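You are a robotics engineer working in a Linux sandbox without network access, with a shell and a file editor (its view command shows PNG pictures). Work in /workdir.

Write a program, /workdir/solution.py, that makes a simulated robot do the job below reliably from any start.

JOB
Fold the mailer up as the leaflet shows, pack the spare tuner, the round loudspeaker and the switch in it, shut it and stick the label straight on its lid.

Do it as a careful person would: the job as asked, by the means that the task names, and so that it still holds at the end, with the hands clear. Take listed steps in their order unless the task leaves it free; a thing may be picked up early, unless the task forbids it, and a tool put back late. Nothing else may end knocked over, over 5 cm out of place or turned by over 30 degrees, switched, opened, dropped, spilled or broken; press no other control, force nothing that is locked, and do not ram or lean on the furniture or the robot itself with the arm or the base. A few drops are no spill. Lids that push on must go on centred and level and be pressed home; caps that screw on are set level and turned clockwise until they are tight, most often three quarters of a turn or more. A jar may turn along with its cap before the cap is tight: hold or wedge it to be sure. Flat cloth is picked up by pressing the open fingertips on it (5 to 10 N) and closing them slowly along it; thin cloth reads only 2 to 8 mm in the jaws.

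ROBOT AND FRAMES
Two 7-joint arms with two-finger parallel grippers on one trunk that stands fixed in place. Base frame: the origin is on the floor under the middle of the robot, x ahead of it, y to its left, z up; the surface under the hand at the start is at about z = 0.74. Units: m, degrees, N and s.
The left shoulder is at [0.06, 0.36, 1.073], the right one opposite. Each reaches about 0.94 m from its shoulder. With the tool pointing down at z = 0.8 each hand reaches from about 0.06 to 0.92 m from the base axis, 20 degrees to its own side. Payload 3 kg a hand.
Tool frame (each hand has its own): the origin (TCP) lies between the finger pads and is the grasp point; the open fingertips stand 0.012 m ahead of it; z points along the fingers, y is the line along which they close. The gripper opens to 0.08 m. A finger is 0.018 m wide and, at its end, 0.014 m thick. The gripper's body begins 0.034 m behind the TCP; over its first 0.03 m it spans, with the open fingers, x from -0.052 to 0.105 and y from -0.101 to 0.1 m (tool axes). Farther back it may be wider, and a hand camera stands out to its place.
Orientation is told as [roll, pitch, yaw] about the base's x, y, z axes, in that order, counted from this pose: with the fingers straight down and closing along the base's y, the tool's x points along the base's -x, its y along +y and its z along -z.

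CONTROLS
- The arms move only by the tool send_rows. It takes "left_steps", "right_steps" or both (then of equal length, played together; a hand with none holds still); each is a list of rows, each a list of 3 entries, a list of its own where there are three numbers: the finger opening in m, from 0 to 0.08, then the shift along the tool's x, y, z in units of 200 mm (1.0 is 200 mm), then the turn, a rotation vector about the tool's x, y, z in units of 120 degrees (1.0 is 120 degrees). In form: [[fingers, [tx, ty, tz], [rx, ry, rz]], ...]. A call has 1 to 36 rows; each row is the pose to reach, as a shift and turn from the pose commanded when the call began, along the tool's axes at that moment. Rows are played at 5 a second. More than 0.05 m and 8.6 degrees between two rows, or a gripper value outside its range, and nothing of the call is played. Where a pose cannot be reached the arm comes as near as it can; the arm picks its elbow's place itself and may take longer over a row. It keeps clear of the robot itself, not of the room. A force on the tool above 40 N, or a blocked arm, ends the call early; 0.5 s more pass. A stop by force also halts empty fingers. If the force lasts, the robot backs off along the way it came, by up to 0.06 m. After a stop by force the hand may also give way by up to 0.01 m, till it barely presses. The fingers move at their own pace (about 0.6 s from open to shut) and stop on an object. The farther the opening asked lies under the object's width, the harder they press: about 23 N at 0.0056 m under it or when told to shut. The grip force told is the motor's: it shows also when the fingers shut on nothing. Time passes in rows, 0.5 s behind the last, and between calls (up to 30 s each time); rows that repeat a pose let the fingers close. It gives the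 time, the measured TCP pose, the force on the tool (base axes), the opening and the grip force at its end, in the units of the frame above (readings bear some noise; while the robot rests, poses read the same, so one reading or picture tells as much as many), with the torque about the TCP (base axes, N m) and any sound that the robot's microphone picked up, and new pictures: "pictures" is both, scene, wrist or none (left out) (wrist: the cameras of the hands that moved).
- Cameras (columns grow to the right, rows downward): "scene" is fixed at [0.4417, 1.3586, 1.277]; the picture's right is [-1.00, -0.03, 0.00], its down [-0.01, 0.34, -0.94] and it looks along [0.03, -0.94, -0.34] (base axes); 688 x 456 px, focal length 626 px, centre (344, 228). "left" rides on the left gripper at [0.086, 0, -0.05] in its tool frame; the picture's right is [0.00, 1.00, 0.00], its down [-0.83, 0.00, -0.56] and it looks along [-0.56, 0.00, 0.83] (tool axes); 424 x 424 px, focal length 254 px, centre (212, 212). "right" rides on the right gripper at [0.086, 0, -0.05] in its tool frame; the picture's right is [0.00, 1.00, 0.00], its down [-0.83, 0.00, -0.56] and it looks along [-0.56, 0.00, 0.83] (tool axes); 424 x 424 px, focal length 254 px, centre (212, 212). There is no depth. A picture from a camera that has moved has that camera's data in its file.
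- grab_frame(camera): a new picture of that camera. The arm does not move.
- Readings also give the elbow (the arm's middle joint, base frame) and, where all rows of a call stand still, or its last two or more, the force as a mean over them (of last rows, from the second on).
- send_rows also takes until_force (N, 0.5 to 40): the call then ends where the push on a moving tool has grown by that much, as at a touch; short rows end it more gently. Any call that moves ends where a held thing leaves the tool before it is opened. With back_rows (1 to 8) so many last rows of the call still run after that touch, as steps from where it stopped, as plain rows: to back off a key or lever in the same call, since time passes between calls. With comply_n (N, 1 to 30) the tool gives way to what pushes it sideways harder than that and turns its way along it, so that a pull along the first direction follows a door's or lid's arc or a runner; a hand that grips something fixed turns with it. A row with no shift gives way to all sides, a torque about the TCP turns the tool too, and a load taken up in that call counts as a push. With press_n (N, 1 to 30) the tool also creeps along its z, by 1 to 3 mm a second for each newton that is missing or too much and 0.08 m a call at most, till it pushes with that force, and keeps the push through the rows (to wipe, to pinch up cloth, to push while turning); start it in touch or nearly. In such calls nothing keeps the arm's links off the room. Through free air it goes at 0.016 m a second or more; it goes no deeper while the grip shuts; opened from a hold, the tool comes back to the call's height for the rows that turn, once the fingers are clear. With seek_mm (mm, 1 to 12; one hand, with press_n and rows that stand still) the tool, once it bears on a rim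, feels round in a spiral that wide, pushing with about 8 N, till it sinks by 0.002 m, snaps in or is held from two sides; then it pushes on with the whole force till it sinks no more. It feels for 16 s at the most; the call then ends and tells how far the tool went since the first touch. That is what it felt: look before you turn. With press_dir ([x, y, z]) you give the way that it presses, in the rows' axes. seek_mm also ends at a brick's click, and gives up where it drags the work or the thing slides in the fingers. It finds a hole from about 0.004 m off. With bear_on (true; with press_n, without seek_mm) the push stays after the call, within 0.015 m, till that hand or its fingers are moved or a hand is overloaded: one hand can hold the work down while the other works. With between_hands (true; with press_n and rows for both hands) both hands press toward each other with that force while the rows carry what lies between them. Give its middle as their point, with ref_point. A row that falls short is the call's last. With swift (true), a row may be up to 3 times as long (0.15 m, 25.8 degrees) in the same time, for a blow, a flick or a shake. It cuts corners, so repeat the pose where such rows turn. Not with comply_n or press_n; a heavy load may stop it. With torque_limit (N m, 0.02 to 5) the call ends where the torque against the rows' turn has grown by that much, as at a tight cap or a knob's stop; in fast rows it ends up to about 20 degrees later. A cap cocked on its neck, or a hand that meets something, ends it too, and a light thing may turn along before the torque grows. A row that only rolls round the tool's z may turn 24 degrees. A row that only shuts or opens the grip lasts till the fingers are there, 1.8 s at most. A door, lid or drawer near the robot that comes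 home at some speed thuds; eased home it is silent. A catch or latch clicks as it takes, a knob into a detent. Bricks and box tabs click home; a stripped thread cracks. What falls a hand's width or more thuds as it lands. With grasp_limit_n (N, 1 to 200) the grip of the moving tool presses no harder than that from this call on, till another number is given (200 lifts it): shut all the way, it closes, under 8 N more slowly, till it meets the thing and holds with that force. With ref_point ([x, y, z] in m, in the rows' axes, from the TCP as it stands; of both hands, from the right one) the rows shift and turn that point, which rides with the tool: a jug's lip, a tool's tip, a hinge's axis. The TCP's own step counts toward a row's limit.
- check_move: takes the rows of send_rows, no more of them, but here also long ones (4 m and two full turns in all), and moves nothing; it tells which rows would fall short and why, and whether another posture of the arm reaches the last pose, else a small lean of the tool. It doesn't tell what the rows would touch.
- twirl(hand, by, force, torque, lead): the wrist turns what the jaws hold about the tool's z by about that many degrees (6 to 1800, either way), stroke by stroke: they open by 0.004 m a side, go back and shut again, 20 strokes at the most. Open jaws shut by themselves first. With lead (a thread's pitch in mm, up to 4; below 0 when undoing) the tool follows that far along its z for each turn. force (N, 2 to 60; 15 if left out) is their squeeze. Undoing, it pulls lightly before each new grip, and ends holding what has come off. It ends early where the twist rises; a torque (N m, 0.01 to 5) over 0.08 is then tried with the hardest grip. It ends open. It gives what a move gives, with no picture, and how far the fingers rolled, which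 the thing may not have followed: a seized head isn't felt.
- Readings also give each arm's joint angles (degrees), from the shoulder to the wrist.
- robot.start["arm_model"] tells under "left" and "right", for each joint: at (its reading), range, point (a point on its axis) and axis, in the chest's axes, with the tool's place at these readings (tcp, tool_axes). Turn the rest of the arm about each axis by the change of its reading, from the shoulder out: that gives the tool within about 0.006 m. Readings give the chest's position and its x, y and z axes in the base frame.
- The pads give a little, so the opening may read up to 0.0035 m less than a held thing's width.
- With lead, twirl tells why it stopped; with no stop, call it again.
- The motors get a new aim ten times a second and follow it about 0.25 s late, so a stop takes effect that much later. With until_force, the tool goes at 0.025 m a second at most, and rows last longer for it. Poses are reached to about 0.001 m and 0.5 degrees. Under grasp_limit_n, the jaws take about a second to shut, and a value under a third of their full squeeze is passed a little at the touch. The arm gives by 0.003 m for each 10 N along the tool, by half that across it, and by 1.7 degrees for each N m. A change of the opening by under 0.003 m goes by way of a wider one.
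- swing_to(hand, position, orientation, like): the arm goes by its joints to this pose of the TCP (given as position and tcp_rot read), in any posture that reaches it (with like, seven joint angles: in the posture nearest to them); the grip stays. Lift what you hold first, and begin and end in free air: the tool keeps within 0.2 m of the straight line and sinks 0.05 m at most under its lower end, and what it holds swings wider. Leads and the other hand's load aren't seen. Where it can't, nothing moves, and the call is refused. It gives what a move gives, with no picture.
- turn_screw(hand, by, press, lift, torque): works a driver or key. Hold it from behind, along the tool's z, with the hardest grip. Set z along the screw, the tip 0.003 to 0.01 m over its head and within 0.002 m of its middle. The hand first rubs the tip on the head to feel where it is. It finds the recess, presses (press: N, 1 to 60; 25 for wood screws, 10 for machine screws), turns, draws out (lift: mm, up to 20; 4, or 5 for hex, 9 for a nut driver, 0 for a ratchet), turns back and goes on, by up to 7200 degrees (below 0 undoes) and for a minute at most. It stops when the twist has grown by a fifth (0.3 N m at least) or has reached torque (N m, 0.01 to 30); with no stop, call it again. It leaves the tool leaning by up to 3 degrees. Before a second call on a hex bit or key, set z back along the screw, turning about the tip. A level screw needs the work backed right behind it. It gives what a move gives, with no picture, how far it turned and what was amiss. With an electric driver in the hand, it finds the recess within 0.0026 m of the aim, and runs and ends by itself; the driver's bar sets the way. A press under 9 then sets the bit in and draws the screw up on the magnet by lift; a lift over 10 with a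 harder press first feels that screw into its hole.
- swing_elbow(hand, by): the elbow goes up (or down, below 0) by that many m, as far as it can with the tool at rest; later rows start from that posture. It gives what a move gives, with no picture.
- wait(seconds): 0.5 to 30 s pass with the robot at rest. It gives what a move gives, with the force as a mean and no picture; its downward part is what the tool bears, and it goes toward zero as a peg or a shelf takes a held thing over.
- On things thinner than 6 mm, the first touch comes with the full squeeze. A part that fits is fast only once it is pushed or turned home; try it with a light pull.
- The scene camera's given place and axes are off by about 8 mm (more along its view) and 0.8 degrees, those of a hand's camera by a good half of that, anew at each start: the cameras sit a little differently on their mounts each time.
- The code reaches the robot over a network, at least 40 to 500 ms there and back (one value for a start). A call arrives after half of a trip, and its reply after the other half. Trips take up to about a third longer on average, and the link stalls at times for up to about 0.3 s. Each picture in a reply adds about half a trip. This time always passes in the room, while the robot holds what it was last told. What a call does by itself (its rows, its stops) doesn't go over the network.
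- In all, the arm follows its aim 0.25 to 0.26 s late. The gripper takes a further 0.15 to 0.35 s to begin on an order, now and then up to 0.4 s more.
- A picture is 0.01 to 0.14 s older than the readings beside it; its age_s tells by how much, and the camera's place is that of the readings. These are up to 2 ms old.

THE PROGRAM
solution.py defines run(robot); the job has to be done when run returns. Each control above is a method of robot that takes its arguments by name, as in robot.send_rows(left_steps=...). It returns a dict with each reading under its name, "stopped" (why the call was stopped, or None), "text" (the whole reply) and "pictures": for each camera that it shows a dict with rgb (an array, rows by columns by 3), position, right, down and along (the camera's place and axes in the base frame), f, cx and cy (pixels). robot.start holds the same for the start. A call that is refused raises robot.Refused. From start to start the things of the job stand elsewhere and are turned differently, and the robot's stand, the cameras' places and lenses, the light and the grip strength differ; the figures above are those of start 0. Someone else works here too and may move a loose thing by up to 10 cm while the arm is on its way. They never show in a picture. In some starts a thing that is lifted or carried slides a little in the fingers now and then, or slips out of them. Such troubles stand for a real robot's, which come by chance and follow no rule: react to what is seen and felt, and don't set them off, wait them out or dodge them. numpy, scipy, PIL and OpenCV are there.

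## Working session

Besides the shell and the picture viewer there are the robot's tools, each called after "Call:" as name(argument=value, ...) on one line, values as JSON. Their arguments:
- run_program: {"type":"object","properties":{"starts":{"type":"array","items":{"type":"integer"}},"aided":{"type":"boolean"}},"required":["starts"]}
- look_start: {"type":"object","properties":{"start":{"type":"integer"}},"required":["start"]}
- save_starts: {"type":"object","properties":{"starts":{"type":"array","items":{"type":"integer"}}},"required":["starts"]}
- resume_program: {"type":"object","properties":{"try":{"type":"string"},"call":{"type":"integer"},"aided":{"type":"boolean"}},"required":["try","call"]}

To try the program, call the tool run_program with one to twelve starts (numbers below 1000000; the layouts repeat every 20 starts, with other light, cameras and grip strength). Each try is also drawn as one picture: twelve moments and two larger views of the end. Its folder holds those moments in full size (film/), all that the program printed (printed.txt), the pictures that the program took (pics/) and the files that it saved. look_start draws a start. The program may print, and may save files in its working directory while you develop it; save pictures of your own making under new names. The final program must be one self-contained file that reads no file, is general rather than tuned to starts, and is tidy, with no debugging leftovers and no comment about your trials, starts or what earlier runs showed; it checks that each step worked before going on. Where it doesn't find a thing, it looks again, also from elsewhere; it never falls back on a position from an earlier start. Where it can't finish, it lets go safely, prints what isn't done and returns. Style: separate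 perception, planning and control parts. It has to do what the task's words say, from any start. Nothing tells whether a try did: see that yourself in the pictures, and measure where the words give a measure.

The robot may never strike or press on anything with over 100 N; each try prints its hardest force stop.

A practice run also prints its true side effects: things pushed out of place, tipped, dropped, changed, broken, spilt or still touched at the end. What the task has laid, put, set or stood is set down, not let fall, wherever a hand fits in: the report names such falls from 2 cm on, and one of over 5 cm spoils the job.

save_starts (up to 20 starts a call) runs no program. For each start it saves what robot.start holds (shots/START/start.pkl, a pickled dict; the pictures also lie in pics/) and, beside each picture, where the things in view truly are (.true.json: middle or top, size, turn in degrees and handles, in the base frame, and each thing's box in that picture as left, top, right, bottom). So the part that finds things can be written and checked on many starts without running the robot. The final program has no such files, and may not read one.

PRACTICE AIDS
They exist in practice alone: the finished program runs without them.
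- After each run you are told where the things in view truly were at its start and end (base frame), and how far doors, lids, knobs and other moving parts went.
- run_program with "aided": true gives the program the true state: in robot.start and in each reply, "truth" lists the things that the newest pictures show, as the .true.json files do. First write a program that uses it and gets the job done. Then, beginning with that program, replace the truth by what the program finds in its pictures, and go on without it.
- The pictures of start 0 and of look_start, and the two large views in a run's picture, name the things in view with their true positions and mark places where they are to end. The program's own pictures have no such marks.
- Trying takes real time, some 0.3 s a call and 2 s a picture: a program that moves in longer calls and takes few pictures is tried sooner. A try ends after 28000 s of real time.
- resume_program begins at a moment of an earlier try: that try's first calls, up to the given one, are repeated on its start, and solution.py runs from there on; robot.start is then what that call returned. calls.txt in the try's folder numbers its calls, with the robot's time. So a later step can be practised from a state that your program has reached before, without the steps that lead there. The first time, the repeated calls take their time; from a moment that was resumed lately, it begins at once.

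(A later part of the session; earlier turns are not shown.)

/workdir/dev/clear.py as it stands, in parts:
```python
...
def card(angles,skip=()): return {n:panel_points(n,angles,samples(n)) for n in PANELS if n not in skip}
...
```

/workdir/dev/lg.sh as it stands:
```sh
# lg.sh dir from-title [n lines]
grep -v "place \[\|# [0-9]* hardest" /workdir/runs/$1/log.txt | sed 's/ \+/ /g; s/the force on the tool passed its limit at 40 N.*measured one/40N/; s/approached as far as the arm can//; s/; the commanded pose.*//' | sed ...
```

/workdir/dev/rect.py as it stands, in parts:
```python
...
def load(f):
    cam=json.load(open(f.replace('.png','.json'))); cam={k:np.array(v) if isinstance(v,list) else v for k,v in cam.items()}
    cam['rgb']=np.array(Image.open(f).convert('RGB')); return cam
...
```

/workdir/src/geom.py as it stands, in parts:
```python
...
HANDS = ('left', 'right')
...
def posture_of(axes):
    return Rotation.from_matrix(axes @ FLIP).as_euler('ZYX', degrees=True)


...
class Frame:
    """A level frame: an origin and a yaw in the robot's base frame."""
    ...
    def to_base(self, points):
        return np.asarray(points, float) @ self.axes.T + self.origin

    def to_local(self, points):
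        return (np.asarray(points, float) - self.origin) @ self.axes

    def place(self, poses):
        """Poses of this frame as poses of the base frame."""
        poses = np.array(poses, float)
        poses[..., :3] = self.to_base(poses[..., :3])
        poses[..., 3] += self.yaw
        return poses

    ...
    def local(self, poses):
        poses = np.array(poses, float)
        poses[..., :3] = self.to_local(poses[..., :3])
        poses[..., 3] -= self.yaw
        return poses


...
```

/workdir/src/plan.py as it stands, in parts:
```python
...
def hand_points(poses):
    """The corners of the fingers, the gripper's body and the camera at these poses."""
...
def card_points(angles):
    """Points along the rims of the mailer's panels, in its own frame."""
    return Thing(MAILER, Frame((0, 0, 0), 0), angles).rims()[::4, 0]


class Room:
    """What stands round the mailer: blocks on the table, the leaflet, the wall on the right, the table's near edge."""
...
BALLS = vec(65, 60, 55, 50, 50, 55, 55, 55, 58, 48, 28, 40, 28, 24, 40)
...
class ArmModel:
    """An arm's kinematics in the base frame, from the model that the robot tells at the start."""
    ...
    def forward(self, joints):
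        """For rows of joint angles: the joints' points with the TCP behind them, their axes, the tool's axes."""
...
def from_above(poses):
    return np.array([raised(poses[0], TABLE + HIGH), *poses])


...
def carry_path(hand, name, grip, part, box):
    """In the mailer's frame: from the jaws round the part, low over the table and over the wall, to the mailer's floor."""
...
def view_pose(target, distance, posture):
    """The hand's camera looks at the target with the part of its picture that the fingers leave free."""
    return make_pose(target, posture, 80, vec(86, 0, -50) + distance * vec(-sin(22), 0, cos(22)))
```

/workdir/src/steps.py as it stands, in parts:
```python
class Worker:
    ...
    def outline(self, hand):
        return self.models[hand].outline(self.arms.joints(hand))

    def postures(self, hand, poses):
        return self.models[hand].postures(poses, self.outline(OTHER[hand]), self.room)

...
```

```bash
cd /workdir && sed -n 215,523p src/plan.py
```

```text
def on_side(side, poses):
    """Poses that were planned for the mailer's right, for the given side."""
    poses = np.array(poses, float)
    if side == 'left':
        poses[..., [0, 5]] *= -1
        poses[..., 3] = 180 - poses[..., 3]
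    return poses


def best_place(room, models, start, angles, work, avoid):
    """Where there is room for the mailer, and for each stage of the hands' work: {hand: poses}."""
    def nearness(place):
        return np.exp(-(((places - place) / (50, 60, 1, 15)) ** 2).sum(1))

    points = np.concatenate([card_points(angles), *[hand_points(poses) for stage in work for poses in stage.values()]])
    points = points[np.unique(np.round(points / 6), axis=0, return_index=True)[1]]
    origins = np.stack(np.meshgrid(span(330, 570, 15), span(-240, 210, 15), TABLE), -1).reshape(-1, 3)
    liking = (((origins[:, :2] - (490, 0)) / (150, 250)) ** 2).sum(1) + np.linalg.norm(origins - start.origin, axis=1) / 500
    yaws = span(-130, -50, 10)
    places = np.concatenate([np.c_[origins, np.full(len(origins), yaw)] for yaw in yaws])
    costs = np.concatenate([room.crowding(points, origins, yaw) + liking + ((yaw + 90) / 30) ** 2 for yaw in yaws])
    costs += sum(10 * nearness(np.r_[frame.origin, frame.yaw]) for frame in avoid)
    shunned, options = np.zeros(len(costs)), []
    for _ in range(12):
        k = (costs + shunned).argmin()
        frame = Frame(places[k, :3], places[k, 3])
        strains = [stage_strain(room, models, {hand: frame.place(poses) for hand, poses in stage.items()}) for stage in work]
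        options.append((costs[k] + sum(strains), frame))
        log('     place', places[k], 'cost %.1f' % costs[k], 'crowd %.1f' % room.crowding(points, places[k:k + 1, :3], places[k, 3])[0], np.array(strains))
        shunned += sum(strains) * nearness(places[k])
        if (costs + shunned).min() > min(cost for cost, _ in options) - 0.6 * sum(map(len, work)):
            break
    return min(options, key=lambda option: option[0])[1]


def press_pose(x, y, posture, grip, z=CARD):
    """The fingertips stand over this place, their lowest corner at this height."""
    droop = np.abs(tool_axes(posture)[2, :2]) @ (FINGER_X - 1, grip / 2 + 13)
    return make_pose((x, y, z + droop), posture, grip, (0, 0, TIP))


def arc_point(crease, outward, angle, radius, under):
    """A point of a panel that stands at this angle, `under` below the middle of the card."""
    reach = radius * cos(angle) + under * sin(angle)
    return vec(crease[0] + outward[0] * reach, crease[1] + outward[1] * reach,
               CARD / 2 + radius * sin(angle) - under * cos(angle))


def push_pose(crease, outward, length, angle, posture, grip, gap=0.0, depth=9.0):
    """The fingers' narrow side pushes a panel from behind: at its rim while it is low, then on its face."""
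    axes = tool_axes(posture)
    face = -np.sign(axes[:2, 0] @ outward)
    slope = bearing((-axes[:2, 2] @ outward, -axes[2, 2]))
    if angle <= slope:
        point, at = arc_point(crease, outward, angle, length, CARD / 2), (face * (FINGER_X + gap), 0, TIP - depth)
    else:
        point, at = arc_point(crease, outward, angle, length - depth, CARD / 2 + gap), (face * FINGER_X, 0, TIP)
    return make_pose(point, posture, grip, at)


def prise_pose(angle, radius, x, azimuth):
    """The edges of the fingertips bear on the front wall's rim, the wall being at this angle."""
    point = arc_point((x, -BASE_Y), (0, -1), angle, radius, CARD / 2)
    return make_pose(point, (azimuth, 0, 0), 0, (FINGER_X * sin(azimuth), 0, TIP))


def wall_sweep(x, azimuth):
    return np.array([push_pose((x, -BASE_Y), vec(0, -1), 54.5, angle, (azimuth, 0, 0), 0, -2) for angle in span(14, 140, 8)])


def prise_ways():
    """Ways to prise the front wall: where one hand holds the blank down, and the other's path."""
    ways = ((28, -90, 14, (90, 17, 0)), (55, -90, 27, (90, 17, 0)), (40, 90, -10, (90, 19, 0)),
            (40, -90, -6, (-90, -30, 0)), (40, 90, -3, (-90, -30, 0)))
    return [(press_pose(way * aside, 27, posture, 80),
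             [shifted(prise_pose(0, 60, way * x, azimuth), z=6), shifted(prise_pose(45, 50, way * x, azimuth), y=5)])
            for x, azimuth, aside, posture in ways for way in (1, -1)]


def sweep_ways():
    """Ways to push the front wall over: where one hand holds the blank down, and the other's path."""
    return [(press_pose(way * aside, 130, (90, 8, 0), 80), [shifted(sweep[0], y=-10), *sweep[::4]])
            for x, azimuth, aside in ((28, -90, 14), (55, -90, 27), (40, 90, -10)) for way in (1, -1)
            for sweep in [wall_sweep(way * x, azimuth)]]


def share_out(room, models, box, ways):
    """What it costs to hold with either hand in each of these ways: {(hand, number of the way): cost}."""
    costs = {}
    for k, (hold, path) in enumerate(ways):
        cost = room.crowding(hand_points([hold, *path]), box.origin[None], box.yaw)[0] + 0.4 * (k // 2)
        for hand in HANDS:
            costs[hand, k] = cost + stage_strain(room, models, {hand: box.place([hold]), OTHER[hand]: box.place(path)})
    log('   lifter', sorted((round(float(c), 1), *k) for k, c in costs.items())[:4])
    return costs


def ear_pose(wall, angle, gap=0.0):
    """One finger of the open hand stands behind the right ear of a wall, the ear being at this angle."""
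    way = -1 if wall == 'front' else 1
    along, push = vec(cos(angle), -way * sin(angle)), vec(-sin(angle), -way * cos(angle))
    if wall == 'front':
        hinge, posture, height = vec(EAR_X, -BASE_Y), (-90, 0, 0), 26
    else:
        hinge = vec(EAR_X, BASE_Y + np.interp(angle, (0, 40, 90, 160), (6, 0, 0, 8)))
        posture = [np.interp(angle, (0, 20, 80, 160), values)
                   for values in ((-32, -45, -90, -85), (24, 22, 18, 24), (0, 0, 0, 6))]
        height = np.interp(angle, (0, 90), (26, 30))
    radius = np.interp(angle, (0, 45, 90, 135), (39, 35, 34, 37))
    middle = hinge + radius * along - (gap + CARD / 2 + np.abs(push) @ (8.0, 8.6)) * push
    return make_pose((*middle, height), posture, 80, (0, 47, 6))


def rolled(pose, angle):
    """A pose whose camera side faces right, rolled with the box about the right crease."""
    crease = vec(BASE_X, 0, CARD / 2)
    return np.r_[crease + turn((0, 1, 0), angle) @ (pose[:3] - crease), pose[3], pose[4] + angle, pose[5:]]


def flap_pose(angle, gap=0.0):
    """The shut fingers stand behind the rim of the right flap, the flap being at this angle."""
    rim = arc_point((BASE_X, 0), (1, 0), angle, 114, CARD / 2)
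    return make_pose(rim, (-90, 0, 0), 0, (0, 14 + gap, TIP - 11))


def roll_pose(angle, grip, pitch=0.0):
    """The inner finger has pushed the right inner wall over by this angle; the outer one stands outside."""
    crease = vec(BASE_X - TOP * sin(angle / 2), 0, CARD / 2 + WALL + TOP * cos(angle / 2))
    along, outside = vec(-sin(angle), 0, cos(angle)), vec(cos(angle), 0, sin(angle))
    point = crease + 42 * along + outside * CARD / 2
    return make_pose(point, (-90, pitch, 0), grip, (0, grip / 2 + np.interp(angle, (80, 100), (13, 1)), TIP))


def pinch_pose(z):
    return make_pose((BASE_X - 3.5, -2, z), (-90, 4, 12), 0)


def front_hold(hand, x, lean):
    """The open jaws stand astride the front wall, towards the hand's own side."""
    return on_side(hand, make_pose((x, -BASE_Y, 42), (0, lean, 0), 44))


def side_hold(hand):
    return on_side(hand, make_pose((BASE_X - 3.5, -28, 42), (-90, 22, 0), 34))


def back_wall_pose(angle, gap=0.0):
    """The shut fingers stand behind the tuck flap's rim, the back wall being at this angle."""
    rim = arc_point((-50, BASE_Y), (0, 1), angle, BACK_CHAIN, CARD / 2 + gap)
    return make_pose(rim, (180, 15, 0), 0, (0, -14, TIP - 14))


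# Per part: its width in the jaws, how high over its bottom the fingertips stand, the hand's posture in the mailer,
# and the grips: the camera's side as seen from the part, the jaws' place along the part, the part's place in the mailer.
PARTS = {
    'loudspeaker': dict(width=33, over=10, posture=(-90, 12, 0), grips=[(a, 0, (5, 8)) for a in (180, 135, 225, 90)]),
    'tuner': dict(width=40, over=5, posture=(-90, 0, -14), grips=[(0, 15, (-46.5, -2)), (180, -15, (-46.5, -2))]),
    'switch': dict(width=23, over=6, posture=(-90, 0, 14), grips=[(180, 0, (52.5, -17)), (0, 0, (52.5, -6))]),
}


def carry_path(hand, name, grip, part, box):
    """In the mailer's frame: from the jaws round the part, low over the table and over the wall, to the mailer's floor."""
    width, over, posture, grips = PARTS[name].values()
    facing, along, (x, y) = grips[grip]
    point = part.to_base((along, 0, over))
    azimuth = wrap(part.yaw + facing, wrist_middle(hand, point))
    pick = make_pose(point, (azimuth, posture[1], 0), min(80, width + 34), (0, 0, TIP))
    away = np.r_[point[:2] - SHOULDER[hand], 0]
    distance = np.linalg.norm(away)
    pick = swung(pick, point, np.cross((0, 0, 1), away) / distance, np.clip((305 - distance) / 5, 0, 8))
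    pick[3] = wrap(pick[3], azimuth)
    pick = box.local(pick)
    if posture[2]:
        inward = np.sign(x) * width / 2
        place = make_pose((x - inward, y - along * cos(facing), CARD + 0.5), posture, pick[6], (0, inward, TIP + over))
    else:
        place = raised(make_pose((x, y, CARD + over), posture, pick[6], (0, 0, TIP)), 28.5)
    place[3] = wrap(place[3] + box.yaw, wrist_middle(hand, box.origin)) - box.yaw
    side = np.sign(pick[0])
    low = 62 if side < 0 else 110
    beside = np.r_[side * 255, -40, low, place[3:]]
    corner = np.r_[side * max(abs(pick[0]), 255), pick[1], low, 0.7 * pick[3:] + 0.3 * place[3:]]
    return np.array([pick, raised(pick, low), *np.linspace(corner, beside, 3), np.r_[side * 200, -40, 100, place[3:]],
                     raised(place, 100), place])


def part_grips(room, models, name, part, box):
    """The ways to carry a part, the easiest first: the hand and the grip."""
    options = []
    for hand in HANDS:
        for grip in range(len(PARTS[name]['grips'])):
            poses = from_above(box.place(carry_path(hand, name, grip, part, box)))
            options.append((models[hand].postures(poses, None, room)[0][0] + 0.1 * grip + 2 * (hand == 'right'), hand, grip))
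        if min(options)[0] < 3:
            break
    log('   part grips', [(round(float(c), 1), *r) for c, *r in sorted(options)[:3]])
    return [option[1:] for option in sorted(options)]


def in_the_way(box, point):
    """Whether the open mailer would meet a hand that reaches down to this point."""
    x, y = np.abs(box.to_local(point)[0]), box.to_local(point)[1]
    return np.hypot(max(x - 127, 0), y - 56) < 125 or np.hypot(max(x - BASE_X, 0), max(abs(y) - BASE_Y, 0)) < 70


def in_mailer(box, point):
    return (np.abs(box.to_local(point)[:2]) < (BASE_X - SIDE_WALL, BASE_Y)).all()


def lid_point(lid, along, outside=0.0, x=0.0, tuck=None):
    """A point of the lid, which leans forward by `lid`; with the tuck flap's angle, a point of that flap."""
    point, angle = vec(x, BASE_Y, CARD / 2 + WALL), lid
    if tuck is not None:
        point, angle = lid_point(lid, TUCK_Y - LID_Y, x=x), lid + tuck
    return point + along * vec(0, -sin(angle), cos(angle)) + outside * vec(0, cos(angle), sin(angle))


def wing_pose(angle, gap=0.0):
    """A corner of one fingertip stands behind the right wing, the wing being at this angle."""
    hinge = lid_point(np.interp(angle, (0, 20, 60, 100, 160), (0, 5, 4, 0, -6)), 58, x=WING_X)
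    along, outside = vec(cos(angle), -sin(angle), 0), vec(sin(angle), cos(angle), 0)
    radius = np.interp(angle, (0, 45), (31, 36))
    posture = [np.interp(angle, (0, 30, 160), values) for values in ((-5, -15, -85), (32, 31, 26), (0, 1, 8))]
    return make_pose(hinge + radius * along + (gap + CARD / 2) * outside, posture, 80, (-FINGER_X, 54, TIP))


def fork_pose(angle, grip):
    """The jaws stand loosely round the right end of the tuck flap, and lean forward by this angle."""
    crease = lid_point(0, 0, x=50, tuck=0)
    return swung(make_pose(crease + (0, 0, 10), (0, 12, 0), grip, (0, 0, TIP)), crease, (1, 0, 0), angle)


# The angles of the lid and of the tuck flap on the way down: pushed by the flap alone, then with a hand on each.
TUCK_ALONE = [(0, 34), (1, 45), (3, 60), (5, 70), (8, 80), (14, 85), (20, 88), (28, 90), (36, 92)]
TUCK_GUIDED = [(36, 92), (44, 102), (50, 114), (56, 116), (62, 115), (68, 112)]


def tuck_pose(lid, tuck, gap=0.0):
    """The fingertips bear on the tuck flap: first with their ends on its rim, then with their edges on its face."""
    angle = lid + tuck
    pitch = np.interp(angle, (105, 165), (15, 30))
    radius = np.interp(angle, (105, 106, 165), (TUCK, TUCK - FINGER_X, 31))
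    at = (-FINGER_X if angle > 105.5 else 0, 0, TIP + gap)
    return make_pose(lid_point(lid, radius, CARD / 2, 28, tuck), (-90, pitch, 0), 40, at)


def lid_pose(lid, gap=0.0):
    """The fingertips bear on the middle of the lid from behind."""
    posture = (90, np.interp(lid, (60, 90), (20, 0)), 0)
    return make_pose(lid_point(lid, 52, CARD / 2 + gap, -28), posture, 40, (-FINGER_X, 0, TIP))


LABEL_PLACE = Frame((15, 0, LID_TOP), 0)


def label_pose(slope, swing, grip, bend):
    """In the label's frame: the lower pad, sloping and swung to the left, meets the near edge, bent up by `bend`."""
    edge = vec(0, -11 - 22 * cos(bend), 22 * sin(bend))
    pose = make_pose(edge, (0, 0, 90 - slope), grip, (0, grip / 2, 0))
    axes = tool_axes(pose[3:6])
    pose = swung(pose, pose[:3] + (TIP - 7) * axes[:, 2], axes[:, 1], abs(swing))
    return on_side('right' if swing >= 0 else 'left', pose)


def label_approach(slope, swing):
    """In the label's frame: the lower pad passes under the jutting edge, and bends it up till it lies between the jaws."""
    wide = (10 + 16 * sin(slope)) / cos(slope)
    under = label_pose(slope, swing, wide, 0)
    bending = [shifted(label_pose(slope, swing, wide, bend), y=2 - bend / 15) for bend in (0, 10, 18)]
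    deeper = 2.5 - abs(swing) / 25
    return np.array([shifted(under, y=-22, z=20), shifted(under, y=-22, z=-3), shifted(under, z=-3), *bending,
                     shifted(label_pose(slope, swing, 16, 18), y=1),
                     shifted(label_pose(slope, swing, 0, slope), y=deeper * cos(slope), z=-deeper * sin(slope), grip=14)])


def label_work(hand, swing):
    """In the mailer's frame: where one hand lays the label on the lid, and where the other presses it on."""
    slope = np.interp(abs(swing), (0, 30, 50), (36, 39, 46))
    return {hand: [LABEL_PLACE.place(shifted(label_pose(slope, swing, 16, 20), y=-2, z=9, grip=0))],
            OTHER[hand]: [LABEL_PLACE.place(press_pose(0, 14, (90 - swing / 2, 28, 0), 14, 1))]}


def label_path(slope, swing, label):
    """In the base frame: from well clear of the trunk to the label's edge, up from the feeder, and back."""
    before, taken = label.place(label_approach(slope, swing)[[1, -1]])
    clear = np.r_[max(before[0], 500), max(before[1], -330), TABLE + 190, before[3:]]
    return np.array([clear, raised(before, TABLE + 150), before, taken, raised(taken, TABLE + 150), clear])


def label_grips(room, models, label, box):
    """The ways to hold the label, the easiest first: the hand, its slope and its swing."""
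    options = []
    for hand in HANDS:
        for size, slopes in ((0.1, (34, 44, 54)), (30, (37, 46, 56)), (50, (46, 56))):
            for swing in (size, -size):
                laying = stage_strain(room, models, {who: box.place(poses) for who, poses in label_work(hand, swing).items()})
                for slope in slopes:
                    path = label_path(slope, swing, label)
                    cost = models[hand].postures(from_above(path), None, room)[0][0]
                    options.append((cost + laying / 2 + slope / 20 + (size / 40) ** 3, hand, slope, swing))
    log('   label grips', [(round(float(c), 1), *r) for c, *r in sorted(options)[:5]])
    return [option[1:] for option in sorted(options)[:8]]


def view_pose(target, distance, posture):
    """The hand's camera looks at the target with the part of its picture that the fingers leave free."""
    return make_pose(target, posture, 80, vec(86, 0, -50) + distance * vec(-sin(22), 0, cos(22)))
```

```bash
cd /workdir && sed -n 1,214p src/plan.py
```

```text
TIP, FINGER_X = 12.3, 8.6
HIGH = 285.0
STAND_X = 215.0
BACK_CHAIN = TUCK_Y + TUCK - BASE_Y
HAND_BODY = np.array([(x, y, -34) for x in (-18, 18) for y in (-101, -50, 50, 101)]
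                     + [(x, y, -34) for x in (-52, 70, 105) for y in (-17, 17)]
                     + [(0, -103, -100), (0, 103, -100), (105, 0, -70)]
                     + [(46 * cos(a), 46 * sin(a), z) for a in range(0, 360, 90) for z in (-140, -215)])


def hand_points(poses):
    """The corners of the fingers, the gripper's body and the camera at these poses."""
    points = []
    for pose in poses:
        fingers = [(x, side * (pose[6] / 2 + thickness), z)
                   for x in (-FINGER_X, FINGER_X) for side in (-1, 1) for thickness, z in ((14, TIP), (26, -30))]
        points.append(pose[:3] + np.r_[HAND_BODY, fingers] @ tool_axes(pose[3:6]).T)
    return np.concatenate(points)


def card_points(angles):
    """Points along the rims of the mailer's panels, in its own frame."""
    return Thing(MAILER, Frame((0, 0, 0), 0), angles).rims()[::4, 0]


class Room:
    """What stands round the mailer: blocks on the table, the leaflet, the wall on the right, the table's near edge."""

    def __init__(self, wall_y):
        self.blocks, self.leaflet, self.wall_y, self.edge_x = {}, None, wall_y, STAND_X

    def add(self, name, frame, half_x, half_y, height):
        self.blocks[name] = Frame((*frame.origin[:2], TABLE), frame.yaw), vec(half_x, half_y, height)

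    def clearance(self, points):
        """How far each point is from the nearest obstacle; below zero inside of one."""
        distance = points[..., 1] - self.wall_y
        for frame, size in self.blocks.values():
            beyond = np.abs(frame.to_local(points)) - size
            distance = np.minimum(distance, np.linalg.norm(np.maximum(beyond, 0), axis=-1) + np.minimum(beyond.max(-1), 0))
        if self.leaflet is not None:
            x, y, z = np.moveaxis(self.leaflet.to_local(points), -1, 0)
            face = np.maximum(z * cos(LEAFLET_SLOPE) - y * sin(LEAFLET_SLOPE), z - 268)
            distance = np.minimum(distance, np.maximum(face, np.maximum(np.abs(x) - 215, y - 280)))
        return distance

    def crowding(self, points, origins, yaw):
        """For each origin of the mailer, a cost that rises as its points near an obstacle or its base the table's edge."""
        placed = origins[:, None] + points @ yaw_matrix(yaw).T
        gap = np.minimum(self.clearance(placed), np.maximum(placed[..., 0] - STAND_X + 20, placed[..., 2] - TABLE)).min(1)
        margin = origins[:, 0] - BASE_X * abs(cos(yaw)) - BASE_Y * abs(sin(yaw)) - self.edge_x
        return 20 * np.logaddexp(0, -gap / 5) + 10 * np.logaddexp(0, -margin / 5)

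    def drag_path(self, points, start, goal):
        """Frames that take the mailer with these points from start to goal, clear of what stands round it."""
        shift, swing = goal.origin - start.origin, wrap(goal.yaw - start.yaw)
        count = int(max(np.linalg.norm(shift) / 30, abs(swing) / 10)) + 1
        shares = np.r_[0, 0, np.linspace(0, 1, count + 1), 1, 1]
        offsets = np.stack(np.meshgrid(span(-150, 150, 15), span(-150, 150, 15), 0), -1).reshape(-1, 3)
        detours = ((offsets[:, None] - offsets) ** 2).sum(2) / 50 ** 2
        direct = np.linalg.norm(offsets, axis=1).argmin()
        costs, choices = np.where(np.arange(len(offsets)) == direct, 0, np.inf), []
        for share in shares[1:]:
            choices.append((costs + detours).argmin(1))
            costs = (costs + detours).min(1) + self.crowding(points, start.origin + share * shift + offsets,
                                                             start.yaw + share * swing)
        frames, chosen = [], direct
        for share, choice in zip(shares[:0:-1], choices[::-1]):
            frames.append(Frame(start.origin + share * shift + offsets[chosen], start.yaw + share * swing))
            chosen = choice[chosen]
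        return frames[::-1]


# Balls that fill an arm: along the forearm, across the wrist, and in the hand (their centres in the tool's frame).
HAND_BALLS = np.array([(0, 0, -207), (0, 0, -150), (0, -82, -88), (0, 0, -70), (0, 82, -88), (87, 0, -58), (0, 0, -15)])
BALLS = vec(65, 60, 55, 50, 50, 55, 55, 55, 58, 48, 28, 40, 28, 24, 40)


def gap_between(arms, others, hands=False):
    """For each outline of one arm, its gap to the outlines of the other; hand against hand counts only if asked."""
    gaps = np.linalg.norm(arms[:, None, :, None] - others[:, None], axis=4) - BALLS - BALLS[:, None]
    if not hands:
        gaps[..., -6:, -6:] = np.inf
    return gaps.min((1, 2, 3))


def wrist_middle(hand, point):
    """The azimuth in the middle of what the wrist can turn to, with the tool at this point."""
    return bearing(np.asarray(point[:2]) - SHOULDER[hand]) + (225.0 if hand == 'right' else 135.0)


class ArmModel:
    """An arm's kinematics in the base frame, from the model that the robot tells at the start."""

    def __init__(self, start, hand):
        model, chest = start['arm_model'][hand], np.array(start['chest axes']).T
        origin = np.array(start['chest position'])
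        self.hand = hand
        self.at, self.limits = np.array(model['at']), np.array(model['range'])
        self.points = 1000 * (np.array(model['point']) @ chest.T + origin)
        self.axes = np.array(model['axis']) @ chest.T
        self.tcp = 1000 * (chest @ model['tcp'] + origin)
        self.tool = chest @ np.array(model['tool_axes']).T

    def forward(self, joints):
        """For rows of joint angles: the joints' points with the TCP behind them, their axes, the tool's axes."""
        count = len(joints)
        rotation, shift, points, axes = np.tile(np.eye(3), (count, 1, 1)), np.zeros((count, 3)), [], []
        for k, (point, axis) in enumerate(zip(self.points, self.axes)):
            own = Rotation.from_rotvec(np.outer(np.radians(joints[:, k] - self.at[k]), axis)).as_matrix()
            points.append(rotation @ point + shift)
            axes.append(rotation @ axis)
            rotation = rotation @ own
            shift = points[-1] - rotation @ point
        return np.stack(points + [rotation @ self.tcp + shift], 1), np.stack(axes, 1), rotation @ self.tool

    def outline(self, joints):
        """For rows of joint angles: the centres of the BALLS."""
        points, axes, tool = self.forward(np.atleast_2d(joints))
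        wrist, tcp = points[:, 4], points[:, 7]
        return np.concatenate([np.linspace(points[:, 3], wrist, 6, axis=1),
                               wrist[:, None] + axes[:, 5, None] * vec(-80, 80)[:, None],
                               tcp[:, None] + HAND_BALLS @ tool.transpose(0, 2, 1)], 1)

    def approach(self, joints, pose, rounds):
        """Move by the least joint motion towards a pose, as the robot does; also gives points, Jacobians, misfits."""
        for _ in range(rounds):
            points, axes, tool = self.forward(joints)
            jacobian = np.concatenate([np.cross(axes, points[:, 7:] - points[:, :7]) / 1000, axes], 2)
            error = np.c_[(pose[:3] - points[:, 7]) / 1000,
                          Rotation.from_matrix(tool_axes(pose[3:6]) @ tool.transpose(0, 2, 1)).as_rotvec()]
            square = jacobian.transpose(0, 2, 1) @ jacobian + 1e-4 * np.eye(6)
            step = np.degrees(jacobian @ np.linalg.solve(square, error[..., None]))[..., 0]
            joints = joints + step / np.maximum(1, np.abs(step).max(1, keepdims=True) / 30)
        return joints, points, jacobian, np.linalg.norm(error, axis=1)

    def strain(self, joints, points, jacobian, misfit, other, room):
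        """How near each posture is to joint limits, singular poses, the other arm and the room."""
        margin = np.minimum(joints - self.limits[:, 0], self.limits[:, 1] - joints).min(1)
        weakest = np.linalg.svd(jacobian, compute_uv=False)[:, -1]
        balls = self.outline(joints)
        apart = np.full(len(joints), np.inf) if other is None else gap_between(balls, other)
        folded = (np.linalg.norm(balls - self.points[0], axis=2) - BALLS)[:, 5:].min(1)
        across = (np.linalg.norm(balls[..., :2] - SHOULDER[OTHER[self.hand]], axis=2) - BALLS).min(1)
        return np.c_[np.exp(np.minimum(9, (9 - margin) / 5)), np.exp((0.05 - weakest) / 0.025),
                     np.exp((15 - apart) / 15) + np.exp(np.minimum(9, -apart / 5)),
                     np.exp((room.wall_y + 130 - points[:, 2:7, 1].min(1)) / 12),
                     np.exp((20 - (room.clearance(balls) - BALLS)[:, :10].min(1)) / 10),
                     np.exp((1130 - points[:, 3, 2]) / 40), np.exp((170 + SIDE[self.hand] * points[:, 3, 1]) / 40),
                     np.exp((172 - folded) / 12) + np.exp((105 - across) / 10),
                     np.abs(joints[:, 2]) / 400 + np.exp((np.abs(joints[:, 4]) - 145) / 20), 200 * misfit]

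    def halfway(self, first, last):
        """A pose, with its joint angles, on the way between two postures, up and away from the trunk."""
        joints = (first + last)[None] / 2
        ends = self.forward(np.array([first, last]))[0][:, 7]
        tool = self.forward(joints)[2][0]
        point = np.r_[max(ends[:, 0].mean(), 480), ends[:, 1].mean(), ends[:, 2].max() + 20 + 70 * np.hypot(*tool[:2, 2])]
        pose = np.r_[point, posture_of(tool), 0]
        return pose, self.approach(joints, pose, 12)[0][0]

    def postures(self, poses, other, room):
        """The arm's ways of following the poses, the easiest first: the strain, and the joint angles along the way."""
        random = np.random.default_rng(0)
        heading = SIDE[self.hand] * bearing(poses[0][:2] - self.points[0, :2])
        swivel = random.uniform(-50, 90, 90)
        seeds = np.c_[heading - swivel, random.uniform(-10, 45, 90), swivel, np.full(90, 130),
                      random.uniform(-140, 140, 90), random.uniform(-15, 80, 90), random.uniform(-200, 110, 90)]
        track, worst = [wrap(self.approach(seeds, poses[0], 25)[0], self.limits.mean(1))], 0
        for pose in dense(poses):
            state = self.approach(track[-1], pose, 3)
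            track.append(state[0])
            worst = np.maximum(worst, self.strain(*state, other, room))
        track, ways = np.stack(track[1:], 1), []
        for k in worst.sum(1).argsort():
            if len(ways) < 4 and all(np.abs(track[k, 0] - joints[0]).max() > 25 for _, joints in ways):
                ways.append((worst[k].sum(), track[k]))
        self.worst = worst[worst.sum(1).argmin()]
        return ways


def stage_strain(room, models, stage):
    """The least strain with which the hands, one after the other, take up their work: {hand: poses}."""
    (first, poses), *rest = stage.items()
    options = []
    for strain, joints in models[first].postures(from_above(poses), None, room):
        if options and strain > min(options) - 1:
            break
        beside = models[first].outline(joints[-1])
        more = sum(models[hand].postures(from_above(poses), beside, room)[0][0] for hand, poses in rest)
        options.append(strain + more)
    return min(options)


def dense(poses, step=35.0, angle=12.0):
    """The path with poses put in between, each azimuth reached the short way round."""
    out = [np.array(poses[0], float)]
    for pose in poses[1:]:
        pose = np.r_[pose[:3], wrap(pose[3], out[-1][3]), pose[4:]]
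        change = pose - out[-1]
        count = int(np.ceil(max(np.linalg.norm(change[:3]) / step, np.linalg.norm(change[3:6]) / angle, 1e-6)))
        out.extend(np.linspace(out[-1], pose, count + 1)[1:])
    return np.array(out)


def raised(pose, height):
    return np.r_[pose[:2], max(pose[2], height), pose[3:]]


def from_above(poses):
    return np.array([raised(poses[0], TABLE + HIGH), *poses])
```

```bash
cd /workdir && W=170 sh dev/lg.sh 081_start29 'press the right side down' 44; ls runs/081_start29/pics | sed -n '1,400p' | tr '\n' ' ' | cut -c1-1500
```

```text
== press the right side down again call 331 clock 799.4
[339] pressed r:[86.5 -13.9 70. ] F[5.4 -6.7 23.9] g0.4 | d(-0.3,1.0,0.3) z-0 bw=88 fw=90 rbe=90 rfe=90 riw=88 row=90 rwt=92
[340] held r:[86.1 -13.3 69.9] F[4.5 -5.7 23.6] g0.4 | d(-0.8,1.6,0.1) z-0 bw=88 fw=90 rbe=90 rfe=90 riw=88 row=90 rwt=92
[344] pressed r:[86.2 12. 69.5] F[2.2 -9.4 26.8] g0.4 | d(0.8,4.9,2.1) z-0 bw=88 fw=90 rbe=90 rfe=90 riw=86 row=90 rwt=94
[345] held r:[85.7 12.7 69.3] F[1.7 -7.9 26.6] g0.4 | d(0.5,5.7,2.2) z-0 bw=88 fw=90 rbe=90 rfe=90 riw=86 row=90 rwt=94
[349] pressed r:[86.4 -32.1 69.5] F[4.5 -5.8 28.1] g0.4 | d(1.0,5.6,2.3) z-0 bw=88 fw=90 rbe=90 rfe=90 riw=86 row=90 rwt=94
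[350] held r:[86. -31.6 69.5] F[4.5 -5.9 28.4] g0.4 | d(0.4,6.3,2.1) z-0 bw=88 fw=90 rbe=90 rfe=90 riw=86 row=90 rwt=94
 clicks 0
== pack the loudspeaker call 352 clock 860.9
 part grips [(1.8, 'left', 3), (5.1, 'left', 1), (18.7, 'left', 2)]
 split left 3
 seen loudspeaker [-0.6 0.3 0. ] 18.2
[372] held l:[-393.7 -92.3 26.7] F[0.1 -0.1 -0.1] g33.1 | d(1.0,6.0,2.5) z-0 lbe=90 lfe=90 liw=86 low=90 lwt=93 rwt=93
[374] down l:[5.4 3.6 28.6] F[0.1 -0.3 -0.3] g33.1 | d(1.2,5.7,2.2) z-0 bw=88 fw=90 lfe=90 liw=86 low=90 rbe=89 rfe=90 riw=86 row=90 rwt=93
 lies loudspeaker [5.2 7. 3. ] 162
 lies_at [0.7, 0.71, 0.73]
== pack the tuner call 380 clock 905.4
 part grips [(0.6, 'left', 0), (0.8, 'left', 1)]
 seen tuner [-3.4 0.4 0. ] 0.3
[397] held l:[-469.6 -73.2 23. ] F[0. -0.2 0.1] g38.8 | d(-154.9,-13.9,6.7) z-0 bw=87 fw=90 lbe=90 lfe=90 liw=86 low=90 lwt=93 tf=9
 # 399 stopped in row 1 (left hand): the force on the tool changed by as much as was asked
[399] down l:[-34.8 -17.2 76.6] F[-0.5 -1. 2.1] g38.8 | d(-109.2,1.1,13.7) z0 bw=87 fw=90 lwt=93 rbe=89 rfe=90 riw=85 row=90 rwt=95 tf=9
 lies tuner [-55.8 -3. 3. ] 97
 lies_at [0.64, 0.68, 0.7]
== pack the switch call 405 clock 943.9
 lever 0.88 1.52
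 part grips [(8.7, 'left', 0), (8.7, 'left', 1), (16.4, 'right', 1)]
 posture left [ 1. -43. 0. 164. 0. 60. -25.] strain 8.7 [5.3 0.2 0. 0. 0. 0. 0.2 2.5 0.1 0.3]
 seen switch [-9.4 0.4 0. ] 0.0
[422] held l:[-320.7 -133.4 24.5] F[0. 0.1 0. ] g21.4 | d(-106.5,2.1,13.5) z-0 bw=87 fw=90 lbe=90 lfe=90 liw=87 low=90 lwt=93 tf=9
 # 424 stopped in row 2 (left hand): the force on the tool changed by as much as was asked
[424] down l:[46.9 -15.7 37.9] F[0.2 -0.6 0.9] g21.4 | d(-105.7,1.9,13.3) z-0 bw=87 fw=90 lfe=90 rbe=89 rfe=90 riw=86 row=90 rwt=93 tf=9
 # 425 stopped in row 1 (left hand): the force on the tool changed by as much as was asked
[425] down l:[47.2 -15.5 37.9] F[0.1 0.7 0.4] g21.4 | d(-105.5,1.9,13.4) z-0 bw=87 fw=90 lfe=90 rbe=89 rfe=90 riw=86 row=90 rwt=93 tf=9
 # 426 stopped in row 1 (left hand): the force on the tool changed by as much as was asked
[426] down l:[47.1 -15.5 37.7] F[0.9 -0. 0.9] g21.4 | d(-105.2,1.9,13.4) z-0 bw=87 fw=90 lfe=90 rbe=89 rfe=90 riw=86 row=90 rwt=93 tf=9
 # 427 stopped in row 1 (left hand): the force on the tool changed by as much as was asked
[427] down l:[47.5 -16.4 37.7] F[-0.8 0.4 0.1] g21.4 | d(-104.7,1.8,13.3) z-0 bw=87 fw=90 lfe=90 rbe=89 rfe=90 riw=86 row=90 rwt=93 tf=9
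 lies switch [ 71.2 -15. 0. ] 60
 lies_at [0.08, 0.09, 0.12]
TROUBLE the switch is not seen in the mailer [ 25.9 2. 14.2 126.5 14.7 43.5 29.8] [ 8.2 -35.4 0.5 154.8 0.2 60.6 -0.2]
[439] LOCATED 0.85 d(-3.6,-0.2,-0.4) BAD BOX
 lever 0.55 0.80
 lever 1.18 1.28
000_left.json 000_left.png 000_right.json 000_right.png 000_scene.json 000_scene.png 003_left.json 003_left.png 009_right.json 009_right.png 013_left.json 013_left.png 017_left.json 017_left.png 020_left.json 020_left.png 025_right.json 025_right.png 029_right.json 029_right.png 032_right.json 032_right.png 077_left.json 077_left.png 080_left.json 080_left.png 105_left.json 105_left.png 109_left.json 109_left.png 132_scene.json 132_scene.png 160_left.json 160_left.png 163_left.json 163_left.png 195_right.json 195_right.png 199_right.json 199_right.png 232_right.json 232_right.png 235_right.json 235_right.png 261_scene.json 261_scene.png 297_left.json 297_left.png 300_left.json 300_left.png 338_scene.json 338_scene.png 362_left.json 362_left.png 365_left.json 365_left.png 403_left.json 403_left.png 407_left.json 407_left.png 415_left.json 415_left.png 427_left.json 427_left.png 430_left.json 430_left.png 434_left.json 434_left.png 441_left.json 441_left.png 453_left.json 453_left.png 456_left.json 456_left.png 460_left.json 460_left.png 467_left.json 467_left.png 481_left.json 481_left.png 484_left.json 484_left.png 487_left.json 487_left.png 491_left.json 491_left.png 495_left.json 495_left.png 499_left.json 499_left.png 502_left.json 502_left.png 505_left.json 505_left.png 509_left.json 509_left.png 513_left.json 513_left.png 516_left.json 516_left.png 519_left.json 519_left.png 522_left.json 522_left.png 526_left.json 526_left.png 530_left.json 530_left.png 534_left.json 53
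```

```bash
cd /workdir && cat dev/mont.py; cat dev/pl.py; grep -n "" runs/081_start29/calls.txt | sed -n '412,446p' | cut -c1-210; python dev/mont.py 2>&1 | tail -1
```

```text
import sys
from PIL import Image, ImageDraw
def mont(files,out,cols=3,scale=1.0,crop=None):
    ims=[Image.open(f).convert('RGB') for f in files]
    if crop: ims=[i.crop(crop) for i in ims]
    ims=[i.resize((int(i.width*scale),int(i.height*scale)),Image.LANCZOS) for i in ims]
    w=max(i.width for i in ims); h=max(i.height for i in ims); rows=(len(ims)+cols-1)//cols
    W=Image.new('RGB',(w*cols,h*rows))
    for k,i in enumerate(ims):
        ImageDraw.Draw(i).text((3,3),files[k].split('/')[-1],fill=(255,255,0))
        W.paste(i,((k%cols)*w,(k//cols)*h))
    W.save(out)
if __name__=='__main__':
    mont(sys.argv[4:],sys.argv[1],int(sys.argv[2]),float(sys.argv[3]))
import sys,glob,json,time; sys.path[:0]=['/workdir/dev']
exec(''.join(open(f'/workdir/src/{n}.py').read() for n in('geom','percep','plan')))
from rect import load
np.set_printoptions(precision=2,suppress=True,linewidth=200)
def views_of(d,mounts,skip0=True):
    out=[]
    for f in sorted(glob.glob(d+'/pics/*.png')):
        h=f[:-4].rsplit('_',1)[1]
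        if h in HANDS and not(skip0 and '/000_' in f): v=View(load(f),mounts[h]); v.name=f; v.hand=h; out.append(v)
    return out
def draw(v,things,k=2):
    im=cv2.resize(np.uint8(v.rgb[...,::-1]),None,fx=k,fy=k,interpolation=cv2.INTER_CUBIC)
    for t in things:
        try: _,px,n,off,c=edges(v,t,2)
        except Exception as e: continue
        for p,o,cc in zip(px,off,c): cv2.circle(im,tuple(np.int32(8*((p+.5)*k-.5)).tolist()),9,(0,255,0) if abs(o-v.mount[6])<1.5 and cc>.15 else (0,0,255),-1,cv2.LINE_AA,3)
    cv2.putText(im,v.name.split('/')[-3][-7:]+v.name[-13:-4],(2,12),0,.45,(0,255,255),1)
    return im
def sheet(ims,cols,out='/workdir/view/m.png'):
    ims=ims+[ims[0]*0]*(-len(ims)%cols); cv2.imwrite(out,np.vstack([np.hstack(ims[i:i+cols]) for i in range(0,len(ims),cols)]))
412:412 953.3 s grab_frame
413:413 955.8 s swing_to
414:414 956.6 s send_rows
415:415 958.9 s swing_to
416:416 958.9 s check_move
417:417 960.5 s send_rows
418:418 961.6 s wait
419:419 961.7 s grab_frame
420:420 963.2 s send_rows
421:421 965.6 s send_rows
422:422 967.8 s send_rows
423:423 972.0 s send_rows
424:424 974.3 s send_rows
425:425 975.4 s send_rows
426:426 976.3 s send_rows
427:427 977.3 s send_rows
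428:428 979.1 s send_rows
429:429 980.9 s send_rows
430:430 982.3 s send_rows
431:431 984.3 s send_rows
432:432 985.4 s wait
433:433 985.4 s grab_frame
434:434 986.8 s swing_to
435:435 987.9 s wait
436:436 987.9 s grab_frame
437:437 991.4 s swing_to
438:438 992.5 s wait
439:439 992.5 s grab_frame
440:440 996.1 s swing_to
441:441 997.2 s wait
442:442 997.3 s grab_frame
443:443 998.2 s send_rows
444:444 1000.4 s swing_to
445:445 1001.4 s wait
446:446 1001.5 s grab_frame
IndexError: list index out of range
```

```bash
cd /workdir && P=runs/081_start29/pics; python dev/mont.py view/m.png 4 0.9 $P/403_left.png $P/407_left.png $P/415_left.png $P/427_left.png $P/430_left.png $P/434_left.png $P/441_left.png $P/453_left.png; grep -n "" runs/081_start29/calls.txt | sed -n '376,400p' | cut -c1-100; python - <<'E'
import json
for n in (403,407,415,427,430,434,441):
    j=json.load(open(f'/workdir/runs/081_start29/pics/{n}_left.json')); print(n,{k:j[k] for k in j if k in('position','along','clock')})
E
```

```text
376:376 901.1 s send_rows
377:377 902.7 s send_rows
378:378 904.3 s send_rows
379:379 905.4 s wait
380:380 905.4 s grab_frame
381:381 909.1 s swing_to
382:382 910.2 s wait
383:383 910.3 s grab_frame
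384:384 911.2 s send_rows
385:385 913.4 s swing_to
386:386 914.5 s wait
387:387 914.5 s grab_frame
388:388 916.5 s swing_to
389:389 917.3 s send_rows
390:390 923.8 s swing_to
391:391 923.8 s check_move
392:392 925.4 s send_rows
393:393 926.5 s wait
394:394 926.5 s grab_frame
395:395 927.6 s send_rows
396:396 930.0 s send_rows
397:397 931.8 s send_rows
398:398 935.5 s send_rows
399:399 936.5 s send_rows
400:400 938.3 s send_rows
403 {'position': [0.3328, 0.4216, 1.0722], 'along': [0.4102, -0.0008, -0.912]}
407 {'position': [0.4038, 0.4923, 1.0717], 'along': [0.0043, -0.4118, -0.9112]}
415 {'position': [0.4162, 0.5184, 0.8897], 'along': [-0.1045, -0.7137, -0.6927]}
427 {'position': [0.4053, 0.0263, 1.0553], 'along': [0.7232, -0.0015, -0.6906]}
430 {'position': [0.3332, 0.4215, 1.072], 'along': [0.411, 0.0021, -0.9117]}
434 {'position': [0.4038, 0.492, 1.0725], 'along': [0.0013, -0.409, -0.9126]}
441 {'position': [0.3459, 0.5348, 0.9041], 'along': [0.5095, -0.2329, -0.8283]}
```

View /workdir/view/m.png

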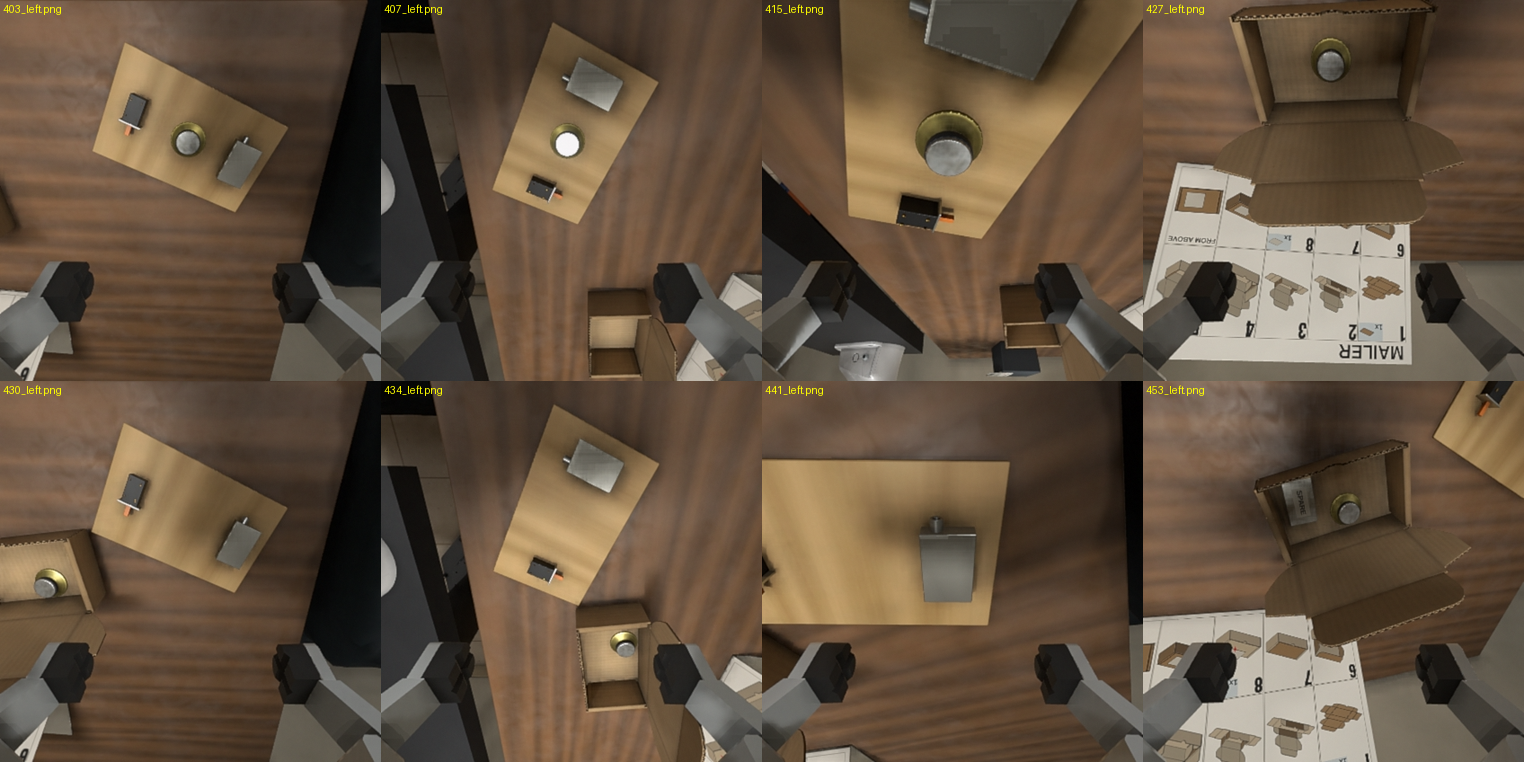

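```bash
cd /workdir && cat > dev/x9.py <<'E'
exec(open('/workdir/dev/pl.py').read())
import pickle
def log(*a): print(*a)
d='/workdir/runs/081_start29'
m=[json.loads(l) for l in open(d+'/marks.txt')]
s=[x for x in m if x['name']=='pack the tuner'][0]; s0=[x for x in m if x['name']=='pack the loudspeaker'][0]
start=pickle.load(open('/workdir/shots/9/start.pkl','rb'))
models={h:ArmModel(start,h) for h in HANDS}
box=Frame(*s['box']); room=Room(s['wall']); room.leaflet=Frame(*s['leaflet']); board=Frame(*s['board'])
t=[v for k,v in s0['truth'].items() if k.endswith('loudspeaker')]
print(box.origin,box.yaw,s['aim'],s['angles'],[x['centre'] for x in t])
part=Frame((*box.to_base((-393.7,-92.3,0))[:2],746),0)
M=models['left']
path=box.place(carry_path('left','loudspeaker',3,part,box))
ways=M.postures(from_above(np.r_[path,[s['aim']['left']]]),None,room)
for st,j in ways: print(st,j[0].round(),j[-1].round())
j0=ways[0][1][-1]
pose=view_pose(board.origin,340,(180,-10,0)); w=M.postures([pose],None,room)
for st,j in w: print('view',st,j[0].round())
j1=w[0][1][0]
J=np.linspace(j0,j1,21); pts,_,tool=M.forward(J)
balls=M.outline(J); card=np.linalg.norm(balls[:,:,None]-box.to_base(card_points(s['angles'])),axis=3).min(2)-BALLS
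for k in range(21):
    P=np.r_[pts[k,7],posture_of(tool[k]),80]
    hp=box.to_local(hand_points([P])); 
    print(k,box.local(P).round(),card[k].min().round(),card[k].argmin(),hp[hp[:,2].argmin()].round())
E
python dev/x9.py
```

```text
[494.01  30.19 740.  ] -89.99374409274122 {'left': [499.44884734251025, 25.1954903363903, 1025.0, 180.00625590725878, 12.0, 0.0, 80.0], 'right': [403.4189494552335, -307.87914316069845, 1055.0, 188.62994826347264, 0.0, 0.0, 0.0]} {'front wall': 88, 'back wall': 88.403581849447, 'right front ear': 90, 'right back ear': 90, 'left front ear': 90, 'left back ear': 90, 'right outer wall': 91.13686259360888, 'right wall top': 90, 'right inner wall': 90, 'left outer wall': 90.03051720208248, 'left wall top': 90, 'left inner wall': 90} [[0.402, 0.42, 0.757]]
1.512997357351343 [-131.   63.  119.  153.  -41.   73.  -68.] [-46.  41.  95. 125. -58.  64.  76.]
7.09832779693289 [   2.  -32.  -18.  156.    2.   58. -104.] [130.  11. -92. 129.   6.  42.  34.]
7.324059084176288 [ -39.  -33.   22.  155.   26.   63. -124.] [131.   7. -93. 129.  -0.  42.  39.]
9.273629312729888 [ -70.  -47.   49.  152.   45.   77. -140.] [-52. -25.  88. 128.  26.  46.  21.]
view 0.08002373526288503 [ -9. -24.  -1. 151.  -2.  62.  -8.]
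view 0.1337138043558343 [ 17. -26. -26. 151. -14.  64.   2.]
view 0.17490532817245946 [-34. -26.  24. 151.   9.  63. -18.]
view 0.19672349088499994 [ 46. -39. -53. 149. -32.  71.  17.]
0 [  5.   5. 285. -90.  12.   0.  80.] 69.0 14 [-49.  -0. 271.]
1 [-12.  -1. 251. 267.   9.  -5.  80.] 47.0 14 [ 40.  -9. 233.]
2 [-34.  -6. 222. 265.   5.  -9.  80.] 35.0 14 [ 17. -17. 201.]
3 [-58. -10. 199. 264.   2. -13.  80.] 33.0 14 [ -9. -24. 174.]
4 [-84. -14. 180. 263.  -1. -17.  80.] 35.0 14 [-35. -12. 152.]
5 [-111.  -17.  166.  263.   -5.  -19.   80.] 42.0 14 [-64. -17. 136.]
6 [-139.  -20.  157.  263.   -7.  -22.   80.] 45.0 14 [-93. -21. 124.]
7 [-167.  -23.  152.  264.  -10.  -24.   80.] 52.0 14 [-122.  -25.  118.]
8 [-194.  -26.  151.  265.  -12.  -25.   80.] 59.0 10 [-150.  -28.  116.]
9 [-220.  -28.  153.  266.  -14.  -26.   80.] 64.0 10 [-177.  -32.  117.]
10 [-245.  -31.  158.  267.  -16.  -26.   80.] 75.0 10 [-202.  -35.  122.]
11 [-268.  -35.  166.  268.  -17.  -26.   80.] 86.0 10 [-225.  -38.  130.]
12 [-290.  -39.  175.  270.  -18.  -25.   80.] 101.0 10 [-246.  -41.  140.]
13 [-309.  -43.  186.  -90.  -18.  -24.   80.] 120.0 10 [-265.  -45.  152.]
14 [-327.  -48.  198.  -89.  -18.  -22.   80.] 142.0 10 [-281.  -49.  166.]
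15 [-343.  -53.  210.  -88.  -18.  -19.   80.] 165.0 10 [-296.  -53.  180.]
16 [-356.  -59.  223.  -88.  -17.  -16.   80.] 189.0 10 [-308.  -57.  195.]
17 [-368.  -65.  235.  -88.  -16.  -13.   80.] 213.0 10 [-318.  -62.  210.]
18 [-377.  -72.  247.  -89.  -14.   -9.   80.] 237.0 10 [-326.  -67.  225.]
19 [-385.  -78.  258.  -89.  -12.   -4.   80.] 261.0 10 [-332.  -73.  240.]
20 [-391.  -85.  268.  -90.  -10.    0.   80.] 285.0 10 [-337.  -78.  255.]
```

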